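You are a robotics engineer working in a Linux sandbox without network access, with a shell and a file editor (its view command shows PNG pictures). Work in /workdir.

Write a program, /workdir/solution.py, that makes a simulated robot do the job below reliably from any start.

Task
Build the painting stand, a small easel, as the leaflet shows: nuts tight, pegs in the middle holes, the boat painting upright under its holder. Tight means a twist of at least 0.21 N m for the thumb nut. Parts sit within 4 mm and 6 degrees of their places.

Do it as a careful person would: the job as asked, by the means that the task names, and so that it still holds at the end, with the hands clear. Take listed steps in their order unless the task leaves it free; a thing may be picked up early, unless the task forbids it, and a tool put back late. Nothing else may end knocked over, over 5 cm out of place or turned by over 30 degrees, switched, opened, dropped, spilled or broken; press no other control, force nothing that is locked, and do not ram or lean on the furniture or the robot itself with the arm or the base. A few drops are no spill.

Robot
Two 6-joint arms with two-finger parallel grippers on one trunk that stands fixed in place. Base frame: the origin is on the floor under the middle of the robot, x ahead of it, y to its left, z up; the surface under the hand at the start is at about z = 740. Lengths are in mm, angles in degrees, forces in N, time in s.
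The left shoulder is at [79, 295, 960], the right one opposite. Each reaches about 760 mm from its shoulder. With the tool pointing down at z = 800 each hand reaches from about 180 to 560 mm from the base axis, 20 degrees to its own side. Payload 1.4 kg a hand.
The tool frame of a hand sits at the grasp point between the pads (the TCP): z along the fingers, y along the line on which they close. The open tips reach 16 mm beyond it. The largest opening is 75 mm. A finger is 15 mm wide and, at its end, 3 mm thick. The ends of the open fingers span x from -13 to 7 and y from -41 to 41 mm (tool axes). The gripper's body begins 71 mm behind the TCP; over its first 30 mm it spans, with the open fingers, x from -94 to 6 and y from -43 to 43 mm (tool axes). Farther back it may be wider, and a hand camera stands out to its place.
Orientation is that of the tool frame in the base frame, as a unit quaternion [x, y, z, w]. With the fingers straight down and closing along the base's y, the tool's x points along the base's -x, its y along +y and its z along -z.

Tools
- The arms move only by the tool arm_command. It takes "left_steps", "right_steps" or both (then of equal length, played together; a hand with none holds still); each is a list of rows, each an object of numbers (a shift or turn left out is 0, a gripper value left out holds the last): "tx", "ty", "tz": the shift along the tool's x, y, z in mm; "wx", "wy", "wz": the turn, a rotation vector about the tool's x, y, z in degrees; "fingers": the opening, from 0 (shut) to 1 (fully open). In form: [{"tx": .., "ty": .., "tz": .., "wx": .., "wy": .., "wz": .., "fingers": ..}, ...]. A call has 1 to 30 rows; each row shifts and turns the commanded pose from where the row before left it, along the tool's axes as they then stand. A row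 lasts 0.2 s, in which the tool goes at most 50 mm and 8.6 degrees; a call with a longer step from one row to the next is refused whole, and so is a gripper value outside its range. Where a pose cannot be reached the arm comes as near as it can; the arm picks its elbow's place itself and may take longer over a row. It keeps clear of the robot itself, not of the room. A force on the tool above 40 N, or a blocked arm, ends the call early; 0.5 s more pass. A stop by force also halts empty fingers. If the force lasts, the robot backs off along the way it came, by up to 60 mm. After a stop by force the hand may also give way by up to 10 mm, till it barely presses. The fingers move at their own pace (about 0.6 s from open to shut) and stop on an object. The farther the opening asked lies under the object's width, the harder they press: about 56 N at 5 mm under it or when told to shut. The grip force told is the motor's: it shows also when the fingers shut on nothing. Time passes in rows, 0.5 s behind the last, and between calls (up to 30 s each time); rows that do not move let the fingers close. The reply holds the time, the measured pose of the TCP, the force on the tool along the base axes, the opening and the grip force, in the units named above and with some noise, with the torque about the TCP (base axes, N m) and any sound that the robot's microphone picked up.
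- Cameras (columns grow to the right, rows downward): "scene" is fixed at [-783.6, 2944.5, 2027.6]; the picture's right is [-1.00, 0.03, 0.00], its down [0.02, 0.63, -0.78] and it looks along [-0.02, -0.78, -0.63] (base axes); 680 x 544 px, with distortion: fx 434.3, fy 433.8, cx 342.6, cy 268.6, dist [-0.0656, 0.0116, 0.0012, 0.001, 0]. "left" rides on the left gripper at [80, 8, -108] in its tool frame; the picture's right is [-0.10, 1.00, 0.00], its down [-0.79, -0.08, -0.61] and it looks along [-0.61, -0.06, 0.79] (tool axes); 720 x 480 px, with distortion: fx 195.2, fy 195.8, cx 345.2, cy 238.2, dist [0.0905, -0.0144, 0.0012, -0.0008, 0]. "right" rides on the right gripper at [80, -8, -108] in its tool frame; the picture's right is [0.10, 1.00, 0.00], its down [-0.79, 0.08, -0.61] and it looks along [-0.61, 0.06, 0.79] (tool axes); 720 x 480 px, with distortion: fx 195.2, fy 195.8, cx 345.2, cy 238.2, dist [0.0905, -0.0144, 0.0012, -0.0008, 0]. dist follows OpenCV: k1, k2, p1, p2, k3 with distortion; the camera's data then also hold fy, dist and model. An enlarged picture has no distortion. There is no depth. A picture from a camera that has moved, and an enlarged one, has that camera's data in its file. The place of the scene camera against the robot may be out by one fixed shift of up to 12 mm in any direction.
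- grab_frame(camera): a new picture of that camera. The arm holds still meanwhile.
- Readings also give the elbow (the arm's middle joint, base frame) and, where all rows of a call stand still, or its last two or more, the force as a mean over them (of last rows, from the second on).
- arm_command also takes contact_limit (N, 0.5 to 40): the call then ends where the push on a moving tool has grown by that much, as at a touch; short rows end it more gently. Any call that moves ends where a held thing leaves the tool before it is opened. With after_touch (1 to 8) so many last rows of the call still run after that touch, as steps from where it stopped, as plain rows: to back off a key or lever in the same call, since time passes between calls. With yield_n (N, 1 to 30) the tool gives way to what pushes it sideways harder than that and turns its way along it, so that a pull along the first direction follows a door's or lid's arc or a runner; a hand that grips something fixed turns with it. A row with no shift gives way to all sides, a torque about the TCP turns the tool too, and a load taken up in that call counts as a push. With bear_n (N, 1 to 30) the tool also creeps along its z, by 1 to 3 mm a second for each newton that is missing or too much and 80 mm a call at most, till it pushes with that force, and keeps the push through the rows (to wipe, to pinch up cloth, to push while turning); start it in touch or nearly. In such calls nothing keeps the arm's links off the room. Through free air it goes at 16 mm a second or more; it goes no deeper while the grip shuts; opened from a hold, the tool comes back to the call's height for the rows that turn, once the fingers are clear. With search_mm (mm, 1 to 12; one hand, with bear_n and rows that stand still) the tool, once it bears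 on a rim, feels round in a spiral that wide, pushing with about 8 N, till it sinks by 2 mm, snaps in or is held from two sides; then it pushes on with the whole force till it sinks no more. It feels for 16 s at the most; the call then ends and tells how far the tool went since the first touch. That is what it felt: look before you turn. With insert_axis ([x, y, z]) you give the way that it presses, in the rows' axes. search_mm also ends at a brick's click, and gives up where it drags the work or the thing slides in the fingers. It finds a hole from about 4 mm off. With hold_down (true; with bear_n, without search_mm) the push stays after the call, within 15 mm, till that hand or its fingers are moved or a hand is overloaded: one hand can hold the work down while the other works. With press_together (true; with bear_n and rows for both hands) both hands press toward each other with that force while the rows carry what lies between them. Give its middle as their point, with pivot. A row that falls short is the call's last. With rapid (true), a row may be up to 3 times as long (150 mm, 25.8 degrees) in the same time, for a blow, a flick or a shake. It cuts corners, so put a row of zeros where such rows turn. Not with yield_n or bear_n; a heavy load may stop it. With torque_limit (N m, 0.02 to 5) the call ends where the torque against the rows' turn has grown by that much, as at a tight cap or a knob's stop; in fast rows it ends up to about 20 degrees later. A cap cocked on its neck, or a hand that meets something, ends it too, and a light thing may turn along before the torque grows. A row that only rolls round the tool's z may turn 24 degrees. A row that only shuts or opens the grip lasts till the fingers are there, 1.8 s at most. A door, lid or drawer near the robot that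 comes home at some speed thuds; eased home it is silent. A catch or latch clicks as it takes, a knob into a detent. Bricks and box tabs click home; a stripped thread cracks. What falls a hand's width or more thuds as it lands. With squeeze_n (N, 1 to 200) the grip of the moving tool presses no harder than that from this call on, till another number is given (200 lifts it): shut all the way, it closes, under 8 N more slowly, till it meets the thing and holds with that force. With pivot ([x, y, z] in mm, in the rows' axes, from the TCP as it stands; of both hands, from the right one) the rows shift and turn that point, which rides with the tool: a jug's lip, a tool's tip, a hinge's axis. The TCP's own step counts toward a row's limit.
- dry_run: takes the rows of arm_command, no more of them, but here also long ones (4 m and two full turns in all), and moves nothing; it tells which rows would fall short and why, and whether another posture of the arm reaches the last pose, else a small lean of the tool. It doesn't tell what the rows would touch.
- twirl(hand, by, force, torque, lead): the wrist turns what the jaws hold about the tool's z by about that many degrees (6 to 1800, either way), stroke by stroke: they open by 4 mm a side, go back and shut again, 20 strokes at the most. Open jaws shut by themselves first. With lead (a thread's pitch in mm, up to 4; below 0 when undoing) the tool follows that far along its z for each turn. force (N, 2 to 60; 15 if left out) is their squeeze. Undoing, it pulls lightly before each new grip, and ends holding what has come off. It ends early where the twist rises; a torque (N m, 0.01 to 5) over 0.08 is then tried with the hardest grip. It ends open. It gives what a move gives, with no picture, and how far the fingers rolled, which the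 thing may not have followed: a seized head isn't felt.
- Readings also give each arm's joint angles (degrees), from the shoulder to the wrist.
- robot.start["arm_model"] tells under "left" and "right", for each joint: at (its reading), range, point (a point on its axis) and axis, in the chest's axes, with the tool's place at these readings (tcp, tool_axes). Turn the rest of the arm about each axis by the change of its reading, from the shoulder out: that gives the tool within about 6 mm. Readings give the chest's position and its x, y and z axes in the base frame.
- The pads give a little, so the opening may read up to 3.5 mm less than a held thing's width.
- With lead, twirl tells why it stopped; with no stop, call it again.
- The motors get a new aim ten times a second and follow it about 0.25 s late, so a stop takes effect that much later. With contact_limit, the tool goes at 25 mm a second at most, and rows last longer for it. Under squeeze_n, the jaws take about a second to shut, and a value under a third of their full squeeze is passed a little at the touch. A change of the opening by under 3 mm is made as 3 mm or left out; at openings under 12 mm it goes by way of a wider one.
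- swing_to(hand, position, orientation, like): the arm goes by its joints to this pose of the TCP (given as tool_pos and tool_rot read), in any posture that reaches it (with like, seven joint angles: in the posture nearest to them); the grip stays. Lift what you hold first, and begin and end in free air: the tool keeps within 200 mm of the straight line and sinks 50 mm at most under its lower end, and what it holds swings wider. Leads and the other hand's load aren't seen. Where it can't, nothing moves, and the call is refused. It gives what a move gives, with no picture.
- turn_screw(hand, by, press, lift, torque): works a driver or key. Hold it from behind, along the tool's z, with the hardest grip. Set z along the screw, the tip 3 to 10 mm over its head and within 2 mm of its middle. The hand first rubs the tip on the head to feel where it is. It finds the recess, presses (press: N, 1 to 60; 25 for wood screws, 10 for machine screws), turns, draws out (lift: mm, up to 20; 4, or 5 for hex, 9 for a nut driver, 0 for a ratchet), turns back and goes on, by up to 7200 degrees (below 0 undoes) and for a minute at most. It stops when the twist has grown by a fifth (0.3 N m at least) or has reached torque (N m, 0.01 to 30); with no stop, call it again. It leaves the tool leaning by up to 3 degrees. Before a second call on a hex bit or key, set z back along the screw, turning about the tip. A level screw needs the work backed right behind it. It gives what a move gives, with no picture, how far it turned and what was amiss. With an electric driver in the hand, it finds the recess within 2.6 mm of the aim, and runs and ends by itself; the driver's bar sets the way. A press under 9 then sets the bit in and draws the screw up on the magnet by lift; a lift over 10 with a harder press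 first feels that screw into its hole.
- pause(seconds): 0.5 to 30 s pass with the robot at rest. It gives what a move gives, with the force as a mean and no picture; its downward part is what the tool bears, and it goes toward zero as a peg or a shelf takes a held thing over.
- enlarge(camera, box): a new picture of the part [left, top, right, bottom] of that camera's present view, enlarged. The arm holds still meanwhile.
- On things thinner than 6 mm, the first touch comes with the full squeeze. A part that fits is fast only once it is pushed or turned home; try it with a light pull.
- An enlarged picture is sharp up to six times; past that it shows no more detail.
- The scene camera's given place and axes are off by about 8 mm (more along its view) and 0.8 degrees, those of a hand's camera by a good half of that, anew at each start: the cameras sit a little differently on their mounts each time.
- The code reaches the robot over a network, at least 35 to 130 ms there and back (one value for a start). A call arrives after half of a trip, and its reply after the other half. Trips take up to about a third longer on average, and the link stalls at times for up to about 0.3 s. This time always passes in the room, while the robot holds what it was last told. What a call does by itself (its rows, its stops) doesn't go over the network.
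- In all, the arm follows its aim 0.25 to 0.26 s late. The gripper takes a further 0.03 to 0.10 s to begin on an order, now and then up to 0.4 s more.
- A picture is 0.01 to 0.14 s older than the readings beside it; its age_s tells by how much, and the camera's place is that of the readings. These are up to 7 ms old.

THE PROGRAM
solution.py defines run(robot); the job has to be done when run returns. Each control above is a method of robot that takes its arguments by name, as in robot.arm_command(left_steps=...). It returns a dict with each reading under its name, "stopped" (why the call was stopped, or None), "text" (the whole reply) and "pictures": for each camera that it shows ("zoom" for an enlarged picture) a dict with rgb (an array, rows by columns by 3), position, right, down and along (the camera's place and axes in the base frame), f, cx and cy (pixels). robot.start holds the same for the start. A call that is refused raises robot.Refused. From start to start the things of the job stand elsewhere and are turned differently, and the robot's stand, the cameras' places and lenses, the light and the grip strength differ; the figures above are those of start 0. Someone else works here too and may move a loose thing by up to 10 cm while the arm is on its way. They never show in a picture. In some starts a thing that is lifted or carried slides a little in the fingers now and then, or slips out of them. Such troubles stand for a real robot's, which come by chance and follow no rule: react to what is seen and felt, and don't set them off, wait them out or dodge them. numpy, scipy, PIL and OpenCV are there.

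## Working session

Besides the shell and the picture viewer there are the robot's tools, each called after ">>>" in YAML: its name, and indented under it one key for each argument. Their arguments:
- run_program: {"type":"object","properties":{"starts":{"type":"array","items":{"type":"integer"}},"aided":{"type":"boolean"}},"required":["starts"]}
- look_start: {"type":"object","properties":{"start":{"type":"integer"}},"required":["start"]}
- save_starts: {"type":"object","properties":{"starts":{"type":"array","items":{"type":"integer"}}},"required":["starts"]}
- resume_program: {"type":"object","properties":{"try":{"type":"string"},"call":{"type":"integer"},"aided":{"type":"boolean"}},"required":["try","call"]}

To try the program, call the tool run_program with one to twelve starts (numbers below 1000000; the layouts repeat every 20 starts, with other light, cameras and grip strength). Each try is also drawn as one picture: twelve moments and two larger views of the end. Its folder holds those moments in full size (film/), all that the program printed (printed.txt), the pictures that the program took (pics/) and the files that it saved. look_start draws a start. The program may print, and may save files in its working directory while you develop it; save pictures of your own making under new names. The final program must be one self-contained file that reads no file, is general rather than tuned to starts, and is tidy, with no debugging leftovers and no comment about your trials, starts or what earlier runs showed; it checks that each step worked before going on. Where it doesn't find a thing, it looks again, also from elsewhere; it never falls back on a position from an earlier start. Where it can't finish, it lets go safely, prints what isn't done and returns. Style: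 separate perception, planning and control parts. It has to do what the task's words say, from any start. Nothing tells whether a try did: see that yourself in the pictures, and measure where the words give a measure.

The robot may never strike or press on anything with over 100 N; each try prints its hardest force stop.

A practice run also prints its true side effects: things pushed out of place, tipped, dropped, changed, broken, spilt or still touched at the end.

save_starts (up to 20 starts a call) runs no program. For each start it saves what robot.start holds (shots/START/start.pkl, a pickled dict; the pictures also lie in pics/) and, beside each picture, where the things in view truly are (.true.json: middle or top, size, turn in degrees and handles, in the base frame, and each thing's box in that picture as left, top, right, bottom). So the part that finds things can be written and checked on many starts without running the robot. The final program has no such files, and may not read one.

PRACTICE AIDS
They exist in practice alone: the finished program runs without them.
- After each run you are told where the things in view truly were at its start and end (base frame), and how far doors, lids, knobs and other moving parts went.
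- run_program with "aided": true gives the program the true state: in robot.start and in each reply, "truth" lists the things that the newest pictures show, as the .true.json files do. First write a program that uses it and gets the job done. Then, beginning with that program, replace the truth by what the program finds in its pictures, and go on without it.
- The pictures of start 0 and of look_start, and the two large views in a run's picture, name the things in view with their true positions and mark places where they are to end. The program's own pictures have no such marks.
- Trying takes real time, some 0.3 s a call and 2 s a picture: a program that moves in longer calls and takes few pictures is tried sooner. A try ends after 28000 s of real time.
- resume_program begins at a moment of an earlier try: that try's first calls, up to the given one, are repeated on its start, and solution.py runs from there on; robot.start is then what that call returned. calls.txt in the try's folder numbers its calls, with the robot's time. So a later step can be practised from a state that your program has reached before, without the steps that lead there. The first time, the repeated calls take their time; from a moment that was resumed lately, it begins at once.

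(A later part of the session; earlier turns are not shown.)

>>> run_program:
  starts: [3,14,10]
  aided: true

```text
start 3: the program ran to its end; ended at 1032 s after 487 calls; force stops 0; side effects: none; picture: runs/051_start3/film.png
truly, at the start (base frame, mm): easel base middle [413.0, 52.0, 775.0], turned -91.0 degrees; easel upright middle [325.0, 309.0, 749.0], turned -5.0 degrees; ledge peg middle [446.0, -153.0, 758.0], turned -121.0 degrees; easel upright middle [392.0, 344.0, 749.0], turned -5.0 degrees; ledge peg middle [414.0, -205.0, 758.0], turned -121.0 degrees; easel mast middle [242.0, 322.0, 746.0], turned -5.0 degrees; cross rail middle [464.0, 332.0, 747.0], turned -100.0 degrees; canvas ledge middle [556.0, 336.0, 755.0], turned -88.0 degrees; canvas holder middle [328.0, -379.0, 751.0], turned -25.0 degrees; boat painting middle [564.0, -225.0, 836.0], turned -88.0 degrees; thumb nut middle [277.0, -128.0, 747.0], turned 91.0 degrees; thumb nut middle [486.0, -305.0, 747.0], turned 173.0 degrees; peg rest middle [426.0, -176.0, 749.0], turned -121.0 degrees; slotted rest middle [564.0, -225.0, 755.0], turned -88.0 degrees
truly, at the end (base frame, mm): easel base middle [348.0, 46.0, 775.0], turned -97.0 degrees; easel upright middle [325.0, 309.0, 749.0], turned -5.0 degrees; ledge peg middle [446.0, -153.0, 758.0], turned -121.0 degrees; easel upright middle [392.0, 344.0, 749.0], turned -5.0 degrees; ledge peg middle [414.0, -205.0, 758.0], turned -121.0 degrees; easel mast middle [242.0, 322.0, 746.0], turned -5.0 degrees; cross rail middle [464.0, 332.0, 747.0], turned -100.0 degrees; canvas ledge middle [551.0, 304.0, 755.0], turned 91.0 degrees; canvas holder middle [373.0, -338.0, 751.0], turned -89.0 degrees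; boat painting middle [564.0, -225.0, 836.0], turned -88.0 degrees; thumb nut middle [290.0, 546.0, 747.0], turned 91.0 degrees; thumb nut middle [266.0, -460.0, 747.0], turned -179.0 degrees; peg rest middle [426.0, -176.0, 749.0], turned -121.0 degrees; slotted rest middle [564.0, -225.0, 755.0], turned -88.0 degrees
solution.py:1229: RuntimeWarning: invalid value encountered in divide
  return way / np.linalg.norm(way, axis=-1, keepdims=True)
FLIP nut [485. 209. 934.] 28.0 28.0
TRUE nut {(486, -305, 747, 0), (333, 460, 747, 180)}
FOUND nut rest 1 [323. 459. 746.]
Trouble: the grip on the nut is amiss
TRUE nut {(486, -305, 747, 0), (290, 546, 747, 180)}
FLIP ledge [559.  36. 889.] 44.0 21.0
TRUE ledge {(445, -460, 762, 90)}
FOUND ledge rest 2 [ 430. -462.  762.]
FLIP back ledge [534. 286. 861.] 21.0 44.0
TRUE ledge {(550, 422, 755, 0)}
FOUND ledge rest 0 [538. 422. 754.]
FLIP holder [539. 102. 886.] 52.0 56.0
TRUE holder {(551, 219, 752, 180)}
FOUND holder rest 1 [538. 218. 751.]
FLIP back holder [ 302. -204.  886.] 56.0 52.0
TRUE holder {(373, -338, 751, 0)}
FOUND holder rest 0 [ 360. -337.  751.]
FLIP ledge [ 326. -267.  919.] 44.0 12.0
TRUE ledge {(262, -308, 762, 90)}
FOUND ledge rest 1 [ 249. -306.  762.]
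FLIP back ledge [514. 140. 901.] 12.0 44.0
TRUE ledge {(551, 304, 755, 0)}
FOUND ledge rest 0 [537. 304. 754.]
FLIP nut [ 355. -123.  906.] 28.0 28.0
TRUE nut set()
FOUND nut rest 1 [539.  61. 747.]
FLIP back nut [ 265. -172.  987.] 28.0 28.0
TRUE nut {(266, -460, 747, 0), (290, 546, 747, 180)}
FOUND nut rest 0 [ 251. -460.  747.]

start 14: the program ran to its end; ended at 1071 s after 499 calls; force stops 0; side effects: none; picture: runs/051_start14/film.png
truly, at the start (base frame, mm): easel base middle [380.0, -141.0, 775.0], turned -3.0 degrees; easel upright middle [291.0, 152.0, 749.0], turned -2.0 degrees; ledge peg middle [329.0, -347.0, 758.0], turned -124.0 degrees; easel upright middle [338.0, 170.0, 749.0], turned -2.0 degrees; ledge peg middle [296.0, -397.0, 758.0], turned -124.0 degrees; easel mast middle [206.0, 152.0, 746.0], turned -9.0 degrees; cross rail middle [400.0, 177.0, 747.0], turned -93.0 degrees; canvas ledge middle [471.0, 158.0, 755.0], turned 85.0 degrees; canvas holder middle [201.0, -434.0, 751.0], turned -166.0 degrees; boat painting middle [494.0, -432.0, 836.0], turned -98.0 degrees; thumb nut middle [195.0, -281.0, 747.0], turned -96.0 degrees; thumb nut middle [191.0, -559.0, 747.0], turned 70.0 degrees; peg rest middle [309.0, -369.0, 749.0], turned -124.0 degrees; slotted rest middle [494.0, -432.0, 755.0], turned -98.0 degrees
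truly, at the end (base frame, mm): easel base middle [331.0, -121.0, 775.0], turned -90.0 degrees; easel upright middle [291.0, 152.0, 749.0], turned -2.0 degrees; ledge peg middle [329.0, -347.0, 758.0], turned -124.0 degrees; easel upright middle [338.0, 170.0, 749.0], turned -2.0 degrees; ledge peg middle [296.0, -397.0, 758.0], turned -124.0 degrees; easel mast middle [206.0, 152.0, 746.0], turned -9.0 degrees; cross rail middle [400.0, 177.0, 747.0], turned -93.0 degrees; canvas ledge middle [510.0, 218.0, 762.0], turned -90.0 degrees; canvas holder middle [368.0, -458.0, 751.0], turned -150.0 degrees; boat painting middle [494.0, -432.0, 836.0], turned -98.0 degrees; thumb nut middle [546.0, -218.0, 747.0], turned -92.0 degrees; thumb nut middle [401.0, -300.0, 747.0], turned 71.0 degrees; slotted rest middle [494.0, -432.0, 755.0], turned -98.0 degrees; peg rest middle [309.0, -369.0, 749.0], turned -124.0 degrees; leaflet middle [694.0, 188.0, 873.0], turned -85.0 degrees
solution.py:1229: RuntimeWarning: invalid value encountered in divide
  return way / np.linalg.norm(way, axis=-1, keepdims=True)
Trouble: the base has slipped out of the fingers
Trouble: the base is not where it was
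FLIP nut [520. -52. 885.] 28.0 28.0
TRUE nut {(195, -281, 747, 0), (294, 415, 747, 180)}
FOUND nut rest 1 [287. 418. 748.]
FLIP back nut [506. -77. 919.] 28.0 28.0
TRUE nut {(195, -281, 747, 0), (401, -300, 747, 0)}
FOUND nut rest 0 [ 391. -300.  747.]
FLIP ledge [ 567. -159.  857.] 44.0 21.0
Trouble: the ledge is not where it was
TRUE ledge {(546, -179, 762, 90)}
FLIP holder [521. 200. 885.] 56.0 52.0
TRUE holder {(401, 377, 752, 180)}
FOUND holder rest 1 [393. 379. 751.]
FLIP back holder [532.  97. 983.] 52.0 56.0
TRUE holder {(368, -458, 751, 0)}
FOUND holder rest 0 [ 359. -459.  751.]
FLIP ledge [534.  64. 946.] 21.0 12.0
TRUE ledge {(509, 213, 762, 90)}
FOUND ledge rest 1 [501. 217. 762.]
FLIP back ledge [480. 323. 847.] 12.0 44.0
Trouble: the grip on the ledge is amiss
TRUE ledge {(495, 322, 830, 94)}
FLIP nut [487.  65. 869.] 28.0 28.0
TRUE nut {(402, 377, 747, 180), (401, -300, 747, 0)}
FOUND nut rest 1 [396. 380. 748.]
FLIP back nut [ 493.  -71. 1030.] 28.0 28.0
TRUE nut {(546, -218, 747, 0), (401, -300, 747, 0)}
FOUND nut rest 0 [ 538. -218.  747.]

start 10: the program ran to its end; ended at 823 s after 393 calls; force stops 0; side effects: none; picture: runs/051_start10/film.png
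truly, at the start (base frame, mm): easel base middle [438.0, -50.0, 775.0], turned -86.0 degrees; easel upright middle [327.0, 247.0, 749.0], turned -2.0 degrees; ledge peg middle [397.0, -265.0, 758.0], turned -88.0 degrees; easel upright middle [380.0, 245.0, 749.0], turned 1.0 degrees; ledge peg middle [399.0, -326.0, 758.0], turned -88.0 degrees; easel mast middle [251.0, 206.0, 746.0], turned 9.0 degrees; cross rail middle [430.0, 251.0, 747.0], turned -94.0 degrees; canvas ledge middle [508.0, 241.0, 755.0], turned 91.0 degrees; canvas holder middle [363.0, -515.0, 751.0], turned -113.0 degrees; boat painting middle [627.0, -272.0, 836.0], turned -100.0 degrees; thumb nut middle [504.0, -276.0, 747.0], turned -79.0 degrees; thumb nut middle [433.0, -430.0, 747.0], turned -51.0 degrees; peg rest middle [394.0, -296.0, 749.0], turned -88.0 degrees
truly, at the end (base frame, mm): easel base middle [351.0, -64.0, 775.0], turned -83.0 degrees; easel upright middle [327.0, 247.0, 749.0], turned -2.0 degrees; ledge peg middle [397.0, -265.0, 758.0], turned -88.0 degrees; easel upright middle [380.0, 245.0, 749.0], turned 1.0 degrees; ledge peg middle [399.0, -326.0, 758.0], turned -88.0 degrees; easel mast middle [248.0, 261.0, 746.0], turned 0.0 degrees; cross rail middle [430.0, 251.0, 747.0], turned -94.0 degrees; canvas ledge middle [505.0, 335.0, 755.0], turned -91.0 degrees; canvas holder middle [283.0, -420.0, 751.0], turned 0.0 degrees; boat painting middle [627.0, -272.0, 836.0], turned -100.0 degrees; thumb nut middle [504.0, -276.0, 747.0], turned -79.0 degrees; thumb nut middle [357.0, -399.0, 747.0], turned -68.0 degrees; peg rest middle [394.0, -296.0, 749.0], turned -88.0 degrees; slotted rest middle [627.0, -272.0, 755.0], turned -100.0 degrees
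solution.py:1229: RuntimeWarning: invalid value encountered in divide
  return way / np.linalg.norm(way, axis=-1, keepdims=True)
FLIP nut [ 307. -236.  905.] 28.0 28.0
Trouble: the grip on the nut is amiss
TRUE nut {(357, -399, 747, 0), (504, -276, 747, 0)}
FLIP ledge [532. 218. 913.] 44.0 21.0
TRUE ledge {(246, -383, 762, 90)}
FOUND ledge rest 2 [ 249. -382.  762.]
FLIP back ledge [564. 224. 849.] 21.0 44.0
TRUE ledge {(471, 458, 755, 0)}
FOUND ledge rest 0 [469. 463. 754.]
FLIP holder [539.  55. 856.] 52.0 56.0
TRUE holder {(538, 135, 752, 180)}
FOUND holder rest 1 [538. 138. 751.]
FLIP back holder [522.  25. 922.] 56.0 52.0
TRUE holder {(283, -420, 751, 0)}
FOUND holder rest 0 [ 286. -420.  751.]
FLIP ledge [ 560. -149.  923.] 44.0 12.0
TRUE ledge {(499, -460, 762, 90)}
FOUND ledge rest 1 [ 502. -460.  762.]
FLIP back ledge [505.  82. 901.] 12.0 44.0
TRUE ledge {(505, 335, 755, 0)}
FOUND ledge rest 0 [503. 338. 754.]
FLIP nut [438. 113. 915.] 28.0 28.0
Trouble: the nut is not where it was
TRUE nut {(357, -399, 747, 0), (504, -276, 747, 0)}
```

```bash
cd /workdir; cat build.sh; wc -l src/*; grep -n "def way_out" -A22 src/60_plan.py
```

```text
#!/bin/bash
cd /workdir
cat src/*.py > lib.py
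if [ -n "$1" ]; then cat lib.py dev/harness.py $1 > solution.py; else grep -v '#D$' lib.py > solution.py; fi
python3 -c "import ast;ast.parse(open('solution.py').read())"
   192 src/10_geometry.py
    87 src/20_kit.py
    92 src/30_arm.py
   135 src/40_view.py
    94 src/42_fit.py
   174 src/44_estimate.py
   122 src/46_find.py
   305 src/50_scene.py
   159 src/60_plan.py
   298 src/62_grasp.py
    42 src/64_steps.py
    81 src/66_spots.py
   199 src/70_hand.py
   254 src/80_skills.py
   442 src/85_build.py
    29 src/90_job.py
  2705 total
25:def way_out(tool):
26-    """The way by which the fingers leave what lies between them: half along themselves and half upward, along its faces."""
27-    way = Z - tool[..., :3, 1] * tool[..., 2:3, 1] - tool[..., :3, 2]
28-    return way / np.linalg.norm(way, axis=-1, keepdims=True)
29-
30-
31-def backed(tool, mm):
32-    return shift(*np.moveaxis(way_out(tool) * mm, -1, 0)) @ tool
33-
34-
35-class Space:
36-    """The room that one hand has among some (shape, pose) bodies. The other arm counts both where it is and
37-    where it is bound for; in a plan for later it is parked, with room to come out and watch."""
38-
39-    def __init__(self, hand, bodies, load=NO_LOAD, later=False):
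40-        self.hand, self.load, other = hand, load, hand.other
41-        self.bodies = [(shape, inv(pose)) for shape, pose in bodies]
42-        centres, radii = balls(other.frames(np.array([stance(other, *PARKED)] if later else [other.q, *other.bound])), other.width)
43-        self.other = np.vstack(centres), np.tile(radii + 15 * later, len(centres))
44-
45-    def room(self, q, opening):
46-        """The clearance in mm of each posture; the trunk and the joints' limits count as obstacles."""
47-        q = np.reshape(q, (-1, 6))
```

```bash
cd /workdir; cat src/10_geometry.py src/20_kit.py src/30_arm.py
```

```text
"""Build the painting stand from its kit.

Perception  The parts' shapes are fitted to edges in the hand cameras' pictures. One estimator
            holds the poses of all things together with the errors of arms and cameras.
Planning    Grasps, stops on the way, free paths and viewpoints are chosen from that estimate.
Control     Each part is taken, aimed by sight, pushed in gently and looked at once it is let go.
            A step that fails is tried again after a fresh look; what stays undone is printed.

The order is the leaflet's: uprights, rail, thumb nuts, mast, pegs, ledge, painting, holder.
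"""

import functools
import itertools
import math

import cv2
import numpy as np
from scipy import ndimage
from scipy.linalg import block_diag
from scipy.spatial import ConvexHull
from scipy.spatial.transform import Rotation
from scipy.special import softmax

# =============================================================================
# Geometry: poses are 4 x 4 matrices, lengths are in mm and angles in degrees
# =============================================================================

X, Y, Z = np.eye(3)


def unit(v):
    return np.asarray(v, float) / np.linalg.norm(v)


def cross_matrix(v):
    return np.array([[0, -v[2], v[1]], [v[2], 0, -v[0]], [-v[1], v[0], 0]])


def shift(x=0.0, y=0.0, z=0.0):
    """A shift; arrays give a stack of poses, here and in what follows."""
    T = np.zeros(np.broadcast(x, y, z).shape + (4, 4)) + np.eye(4)
    T[..., 0, 3], T[..., 1, 3], T[..., 2, 3] = x, y, z
    return T


def turn(axis, degrees):
    K = np.zeros((4, 4))
    K[:3, :3] = cross_matrix(unit(axis))
    angle = np.radians(degrees)[..., None, None]
    return np.eye(4) + np.sin(angle) * K + (1 - np.cos(angle)) * (K @ K)


def frame(x, z, origin=(0, 0, 0)):
    """The pose with this z axis and an x axis as near to x as can be."""
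    T = shift(*origin)
    T[:3, 2] = unit(z)
    T[:3, 1] = unit(np.cross(z, x))
    T[:3, 0] = np.cross(T[:3, 1], T[:3, 2])
    return T


def inv(T):
    return np.linalg.inv(T)


def apply(T, points):
    points = np.asarray(points, float)
    origin = T[..., None, :3, 3] if T.ndim > 2 and points.ndim > 1 else T[..., :3, 3]
    return points @ np.swapaxes(T[..., :3, :3], -1, -2) + origin


def about(T, motion):
    """A motion that is given in the axes of the frame T, told in those of its parent."""
    return T @ motion @ inv(T)


def from_step(step):
    """The pose of six numbers: a shift and a rotation vector."""
    T = shift(*step[:3])
    T[:3, :3] = cv2.Rodrigues(np.radians(np.asarray(step[3:], float)))[0]
    return T


def to_step(T):
    return np.r_[T[:3, 3], Rotation.from_matrix(T[:3, :3]).as_rotvec(degrees=True)]


def gap(A, B):
    """How far two poses are apart: (mm, degrees)."""
    step = to_step(inv(A) @ B)
    return np.linalg.norm(step[:3]), np.linalg.norm(step[3:])


def blend(A, B, share):
    return A @ from_step(to_step(inv(A) @ B) * share)


def heading(v):
    return math.degrees(math.atan2(v[1], v[0]))


def wrap(angle, period=360):
    return (angle + period / 2) % period - period / 2


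class Solid:
    """A convex body of one colour, given by its corners."""

    def __init__(self, corners, tone="wood"):
        self.corners = np.asarray(corners, float)
        self.tone = tone
        planes = []
        for plane in ConvexHull(self.corners).equations:
            if not any(np.abs(plane - other).max() < 1e-4 for other in planes):
                planes.append(plane)
        self.planes = np.array(planes)
        on = np.abs(self.corners @ self.planes[:, :3].T + self.planes[:, 3]) < 1e-3
        self.edges = []
        for i, j in itertools.combinations(range(len(planes)), 2):
            ends = self.corners[on[:, i] & on[:, j]]
            if len(ends) == 2:
                self.edges.append([ends[0], ends[1], planes[i][:3], planes[j][:3]])


def box(xs, ys, zs, tone="wood", at=np.eye(4)):
    return Solid(apply(at, list(itertools.product(xs, ys, zs))), tone)


def ring(radius, sides=16):
    angles = np.arange(sides) * 2 * np.pi / sides
    return np.c_[np.cos(angles), np.sin(angles), np.zeros(sides)] * radius


def rod(radius, zs, tone="wood", sides=16):
    return Solid(np.vstack([ring(radius, sides) + z * Z for z in zs]), tone)


def oblong(width, depth):
    return np.array([[-1, -1, 0], [1, -1, 0], [1, 1, 0], [-1, 1, 0]]) * [width / 2, depth / 2, 0]


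class Shape:
    """A part: solids, and openings given as (outline, pose of the face with z outward)."""

    def __init__(self, solids, openings=()):
        self.solids, self.openings = solids, list(openings)
        edges = [edge for solid in solids for edge in solid.edges]
        self.first_opening = len(edges)
        for outline, face in openings:
            loop = apply(face, outline)
            edges += [[a, b, face[:3, 2], face[:3, 2]] for a, b in zip(loop, np.roll(loop, -1, 0))]
        self.edges = np.array(edges)
        self.planes = np.vstack([solid.planes for solid in solids])
        self.first_planes = np.cumsum([0] + [len(solid.planes) for solid in solids[:-1]])
        self.corners = np.vstack([solid.corners for solid in solids])
        self.size = np.ptp(self.corners, axis=0)
        self.middle = self.corners.min(0) + self.size / 2
        along = np.vstack([np.linspace(a, b, int(np.linalg.norm(b - a) / 12) + 2) for a, b, _, _ in edges])
        self.skin = along[np.unique(np.round(along / 6), axis=0, return_index=True)[1]]
        inner = self.middle + np.array(list(itertools.product(*(np.arange(-(h // 50), h // 50 + 1) * 25 for h in self.size))))
        self.points = np.vstack([along[np.unique(np.round(along / 11), axis=0, return_index=True)[1]],
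                                 inner[self.distance(inner) < 0]])

    def distance(self, points, reach=100.0):
        """About how far these points lie outside (negative: inside); rough beyond reach."""
        distance = np.linalg.norm(np.maximum(np.abs(points - self.middle) - self.size / 2, 0), axis=-1)
        near = distance < reach
        parts = (part @ self.planes[:, :3].T + self.planes[:, 3] for part in np.array_split(points[near], near.sum() // 4000 + 1))
        beyond = np.concatenate([np.maximum.reduceat(part, self.first_planes, axis=1).min(1) for part in parts])
        distance[near] = np.where(distance[near] > 0, np.maximum(beyond, distance[near]), beyond)
        return distance

    def cast(self, eye, rays):
        """Where rays from the eye first meet the shape: (share of the ray, solid, normal)."""
        slope = rays @ self.planes[:, :3].T
        slope[np.abs(slope) < 1e-9] = 1e-9
        cross = -(self.planes[:, :3] @ eye + self.planes[:, 3]) / slope
        entries = np.where(slope < 0, cross, -np.inf)
        enter = np.maximum.reduceat(entries, self.first_planes, axis=1)
        leave = np.minimum.reduceat(np.where(slope > 0, cross, np.inf), self.first_planes, axis=1)
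        enter[(enter > leave) | (enter < 0)] = np.inf
        share = enter.min(1)
        face = (entries == share[:, None]).argmax(1)
        return share, enter.argmin(1), self.planes[face, :3]

    def joined(self, other, pose):
        """This shape with another one fitted to it; openings that are filled drop out."""
        solids = self.solids + [Solid(apply(pose, solid.corners), solid.tone) for solid in other.solids]
        openings = self.openings + [(outline, pose @ face) for outline, face in other.openings]
        whole = Shape(solids)
        return Shape(solids, [(outline, face) for outline, face in openings
                              if whole.distance(apply(face, [(0, 0, 2)]))[0] > 0])


# =============================================================================
# The kit. A part's x is the easel's width, its -y the front and its z is up.
# =============================================================================

TABLE = 740.0
BEAM = shift(0, -9.3, 65.4) @ turn(X, -8)        # the top of the base's beam; the easel's own axes
FRONT = turn(X, 90)                              # a face that looks to the front
DOWN = turn(Y, 180)
SPAN, SOCKET_DEPTH = 100.0, 40.0


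def stick(width, depth, levels):
    """A bar along z; levels are (z, how much narrower it is there on each side)."""
    return Solid(np.vstack([oblong(width - 2 * less, depth - 2 * less) + z * Z for z, less in levels]))


def both(solid):
    return [solid, Solid(solid.corners * (-1, 1, 1), solid.tone)]


BASE = Shape(
    [*both(box((85, 115), (-110, 110), (3, 19.7))),
     box((-85, 85), (-102.9, -75.2), (6, 16.8), "dark"), box((-85, 85), (70.2, 100.5), (5.1, 16.4)),
     box((-125, 125), (-20.2, 20.2), (-51.5, 0), at=BEAM)],
    [(oblong(24, 18), BEAM @ shift(-SPAN, -0.5)), (oblong(24, 18), BEAM @ shift(SPAN, -0.5)),
     (oblong(30, 12), BEAM @ shift(0, -0.5))])
UPRIGHT = Shape([stick(24, 18, [(0, 1.5), (2.5, 0), (190, 0)]), rod(2.9, (190, 211), "steel", 12)],
                [(ring(4.1, 12), turn(Z, face) @ shift(0, -9, z) @ FRONT) for z in (50, 75, 100) for face in (0, 180)])
RAIL = Shape([box((-118, 118), (-12, 12), (0, 14))],
             [(ring(4.7, 12), shift(x, 0, 14)) for x in (-SPAN, SPAN)] + [(oblong(30.5, 13.6), shift(z=14))])
NUT = Shape([rod(14, (4, 14), "brass", 20), rod(8, (0, 4), "brass", 12)], [(ring(3, 12), shift(z=14))])
MAST = Shape([stick(30, 12, [(0, 3), (6, 0), (304, 0), (310, 3)])])
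PEG = Shape([rod(10, (0, 11.6)), rod(6.1, (11.6, 58)), rod(4.1, (58, 75), sides=12)])
LEDGE = Shape([box((-125, 125), (-22, 22), (8, 20)), box((-125, 125), (-22, -17), (20, 29), "dark"),
               box((-125, 125), (-5.8, -1), (20, 23.7)),
               *both(box((81.7, 92.8), (-21, 14.7), (0, 8))), *both(box((107.5, 119), (-21, 14.7), (0, 8)))])
PAINTING = Shape([box((-65, 65), (-8, 8), (0, 180), "canvas")])
HOLDER = Shape([box((-28, 28), (-26, 26), (7, 22.6)), box((-28, 28), (-26, -21), (0, 7), "dark"),
                box((-28, 28), (21, 26), (0, 7))], [(oblong(31, 12.6), shift(0, 11, 22.6))])
PEG_REST = Shape([box((-50, 50), (-18, 18), (0, 11.5), "dark"),
                  *(rib for x in (21.4, 36.6) for rib in both(box((x, x + 3), (-18, 18), (11.5, 17.8), "dark")))])
PAINTING_REST = Shape([box((-50, 50), (-40, 40), (0, 5.5), "dark"),
                       *(box((-50, 50), (9.5 * s, 20.5 * s), (5.5, 30), "dark") for s in (-1, 1))])
LEAFLET = Shape([Solid([(x, y, z) for x in (-210, 210) for y, z in ((-96, 0), (38, 265), (96, 0))], "paper")])

LYING = turn(X, -90)                             # the length along y, the front up
ROUND = [turn(Z, angle) for angle in range(0, 360, 30)]
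RACKED = [shift(x, -32.3, 18) @ LYING for x in (-30.5, 30.5)]


class Kind:
    """A sort of part: its shape, the turns in which it can rest on the table, the poses that bring
    it onto itself, how high the first of those turns have it on a stand, and where that may be under it."""

    def __init__(self, name, shape, turns=(np.eye(4),), alike=(np.eye(4),), raised=(), stands=()):
        self.name, self.shape, self.alike, self.raised, self.stands = name, shape, list(alike), len(raised), stands
        self.rests = []
        for turned, height in itertools.zip_longest(turns, raised, fillvalue=0):
            corners = apply(turned, shape.corners)
            self.rests.append(shift(*height * Z - corners.min(0) - np.ptp(corners, axis=0) * (0.5, 0.5, 0)) @ turned)

    def period(self, rest):
        """After what turn on the table it looks the same again."""
        turns = [about(rest, same) for same in self.alike]
        return min(round(heading(T[:3, 0])) % 360 or 360 for T in turns if T[2, 2] > 0.99)


def lying(*rolls):
    return [LYING @ turn(Z, roll) for roll in rolls]


KINDS = {kind.name: kind for kind in (
    Kind("base", BASE),
    Kind("leaflet", LEAFLET),
    Kind("painting", PAINTING, [np.eye(4)] * 2, raised=[6], stands=[np.eye(4)]),
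    Kind("painting rest", PAINTING_REST, alike=ROUND[::6]),
    Kind("mast", MAST, lying(0, 90), [a @ b for a in ROUND[::6] for b in (np.eye(4), shift(z=310) @ DOWN)]),
    Kind("ledge", LEDGE, [turn(X, angle) for angle in (0, 90, -90, 193)]),
    Kind("rail", RAIL, [turn(X, 0), turn(X, 90)], ROUND[::6]),
    Kind("upright", UPRIGHT, lying(0, 90), ROUND[::6]),
    Kind("holder", HOLDER, [turn(X, 0), DOWN, turn(X, 90), turn(X, -90), turn(Y, 90), turn(Y, -90)]),
    Kind("peg rack", PEG_REST.joined(PEG, RACKED[0]).joined(PEG, RACKED[1])),
    Kind("peg rest", PEG_REST, alike=ROUND[::6]),
    Kind("peg", PEG, [LYING, turn(X, -101), turn(X, -95.3)], ROUND, [8, 8], [shift(x, -7) for x in (-30.5, 30.5)]),
    Kind("nut", NUT, [turn(X, 0), DOWN], ROUND))}


# =============================================================================
# The robot's build
# =============================================================================

SIDE = {"left": 1, "right": -1}
LIMITS = np.array([[-148, -88, 26, -88, 2, -118], [173, 118, 175, 88, 178, 118]], float)
UPPER_ARM, FOREARM, WRIST, HAND = 264.0, (245.0, 60.0), 74.0, (44.0, 166.3)
REACHES = np.array([8.0, 8, 7, 4.5, 4, 3])        # mm that the hand moves for a degree of each joint
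WIDEST = 75.0
PAD = np.array([-1.0, 0.0, 8.0])                 # the middle of the pads, in the tool frame
FINGER_ENDS = np.array([(7.0, 0, 16), (-5, 0, 16)])
TRUNK = Shape([box((-300, 162), (-440, 440), (790, 859), "robot"), box((-80, 60), (-60, 60), (859, 1800), "robot"),
               *(box((15, 108), (y - 45, y + 45), (859, 1000), "robot") for y in (-300, 300))])

# Balls (x, y, z, radius) that cover the upper arm, forearm, wrist, palm, gripper and one finger.
LINK_BALLS = [np.array(balls, float) for balls in (
    [(0, 0, 150, 48), (0, 0, 210, 48), (0, 0, 264, 54)],
    [(x, 0, 60, 44) for x in (35, 90, 140, 190)] + [(245, 0, 60, 50)],
    [(0, 0, -35, 40), (50, 0, -25, 40), (62, 0, -74, 42)],
    [(0, 0, 0, 40)],
    [(x, y, -82, 22) for x in (-78, -55, -33, -10) for y in (-27, 0, 27)]
    + [(-44, 0, -110, 35), (-44, 0, -138, 35), (10, 0, -124, 22), (45, 0, -124, 24), (86, 0, -121, 30)])]
ARM_BALLS, BODY_BALLS = 8, sum(map(len, LINK_BALLS))
FINGER_BALLS = np.array([
    (5.5, 1.2, 14.5, 1.5), (1, 1.2, 14.5, 1.5), (-4, 1.2, 14.5, 1.5), (5, 2, 7, 2), (-3, 2, 7, 2), (-10, 2, 7, 2),
    (4, 2.5, -2, 3), (-7, 2.5, -2, 3), (-17, 2.5, -2, 3), (3, 4, -12, 4), (-11, 4, -12, 4), (-25, 4, -13, 4),
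    (0, 7, -25, 7), (-20, 7, -25, 7), (-40, 7, -27, 7), (-4, 11, -41, 11), (-30, 11, -41, 11), (-57, 11, -43, 11),
    (-7, 15, -57, 15), (-32, 15, -57, 15), (-57, 15, -57, 15), (-83, 15, -58, 14)])


def tool_pose(position, yaw=0.0, pitch=0.0, roll=0.0):
    """A hand that points down, raised by pitch toward the heading yaw, and rolled."""
    return shift(*position) @ turn(Z, yaw) @ turn(Y, -np.asarray(pitch)) @ DOWN @ turn(Z, roll)


def links(side, q):
    """The frames of shoulder, elbow, wrist, palm and TCP at these six joint angles."""
    q = np.moveaxis(q, -1, 0)
    shoulder = shift(60, 300 * side, 960) @ turn(Z, -side * q[0]) @ shift(20) @ turn(Y, q[1])
    elbow = shoulder @ shift(z=UPPER_ARM) @ turn(Y, q[2] - 90)
    wrist = elbow @ shift(FOREARM[0], 0, FOREARM[1]) @ turn(Y, q[3] - 90)
    palm = wrist @ shift(z=-WRIST) @ turn(X, side * (q[4] - 90))
    return shoulder, elbow, wrist, palm, palm @ turn(Z, side * q[5]) @ (shift(-HAND[0], 0, -HAND[1]) @ DOWN)


def joints(side, tool):
    """The joint angles, elbow up, that give this pose of the TCP; beyond reach the elbow is straight."""
    palm = apply(tool, (-HAND[0], 0, -HAND[1])) - (60, 300 * side, 960)
    yaw = np.arctan2(palm[..., 1], palm[..., 0])
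    turned = turn(Z, -np.degrees(yaw)) @ tool
    pitch = np.arctan2(turned[..., 0, 2], -turned[..., 2, 2])
    sway = np.arcsin(np.clip(turned[..., 1, 2], -1, 1))
    far = np.hypot(palm[..., 0], palm[..., 1]) - 20 - WRIST * np.sin(pitch)
    high = palm[..., 2] + WRIST * np.cos(pitch)
    a, b = UPPER_ARM, math.hypot(*FOREARM)
    c = np.clip(np.hypot(far, high), 30, a + b - 1e-6)
    lift = np.arctan2(far, high) - np.arccos((a * a + c * c - b * b) / (2 * a * c))
    bend = np.pi - np.arccos((a * a + b * b - c * c) / (2 * a * b)) + math.atan2(FOREARM[1], FOREARM[0])
    roll = np.arctan2(turned[..., 1, 0], turned[..., 1, 1])
    return np.degrees(np.stack([-side * yaw, lift, bend, np.pi - pitch - lift - bend,
                                np.pi / 2 + side * sway, -side * roll], -1))


def leeway(q):
    """Degrees between a posture and the nearest joint limit or the stretched elbow."""
    return np.minimum(q - LIMITS[0], LIMITS[1] - q).min(-1)


def reachable(q):
    """The nearest posture that keeps within the joints' limits."""
    return np.clip(q, LIMITS[0] + 1, LIMITS[1] - 1)


def balls(frames, opening, load=np.zeros((0, 3))):
    """Centres and radii of balls that cover an arm and the points of its load (tool frame)."""
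    tool, sets = frames[-1], list(zip(frames, LINK_BALLS))
    sets += [(tool @ shift(y=s * np.asarray(opening) / 2), FINGER_BALLS * (1, s, 1, 1)) for s in (-1, 1)]
    sets.append((tool, np.c_[load, np.zeros(len(load))]))
    return np.concatenate([apply(T, own[:, :3]) for T, own in sets], -2), np.concatenate([own[:, 3] for _, own in sets])


@functools.lru_cache(maxsize=None)
def gripper(opening):
    """The shapes of the two fingers and of the gripper's body, in the tool frame."""
    sections = [(16, -5, 0, 2.1), (-9.5, -24.5, 0, 6), (-48, -75, 2.6, 21.2)]
    rims = [[(x, opening / 2 + y, z) for x in (back, 7) for y in (inner, outer)] for z, back, inner, outer in sections]
    fingers = [Solid(np.array(a + b) * (1, s, 1), "robot") for a, b in zip(rims, rims[1:]) for s in (-1, 1)]
    slides = [box((-95, 9), (s * opening / 2, s * (opening / 2 + 29)), (-66, -45), "robot") for s in (-1, 1)]
    return Shape(fingers), Shape([*slides, box((-94, 9), (-45, 45), (-88, -66), "robot"),
                                  box((-74, -14), (-30, 30), (-200, -88), "robot")])
```

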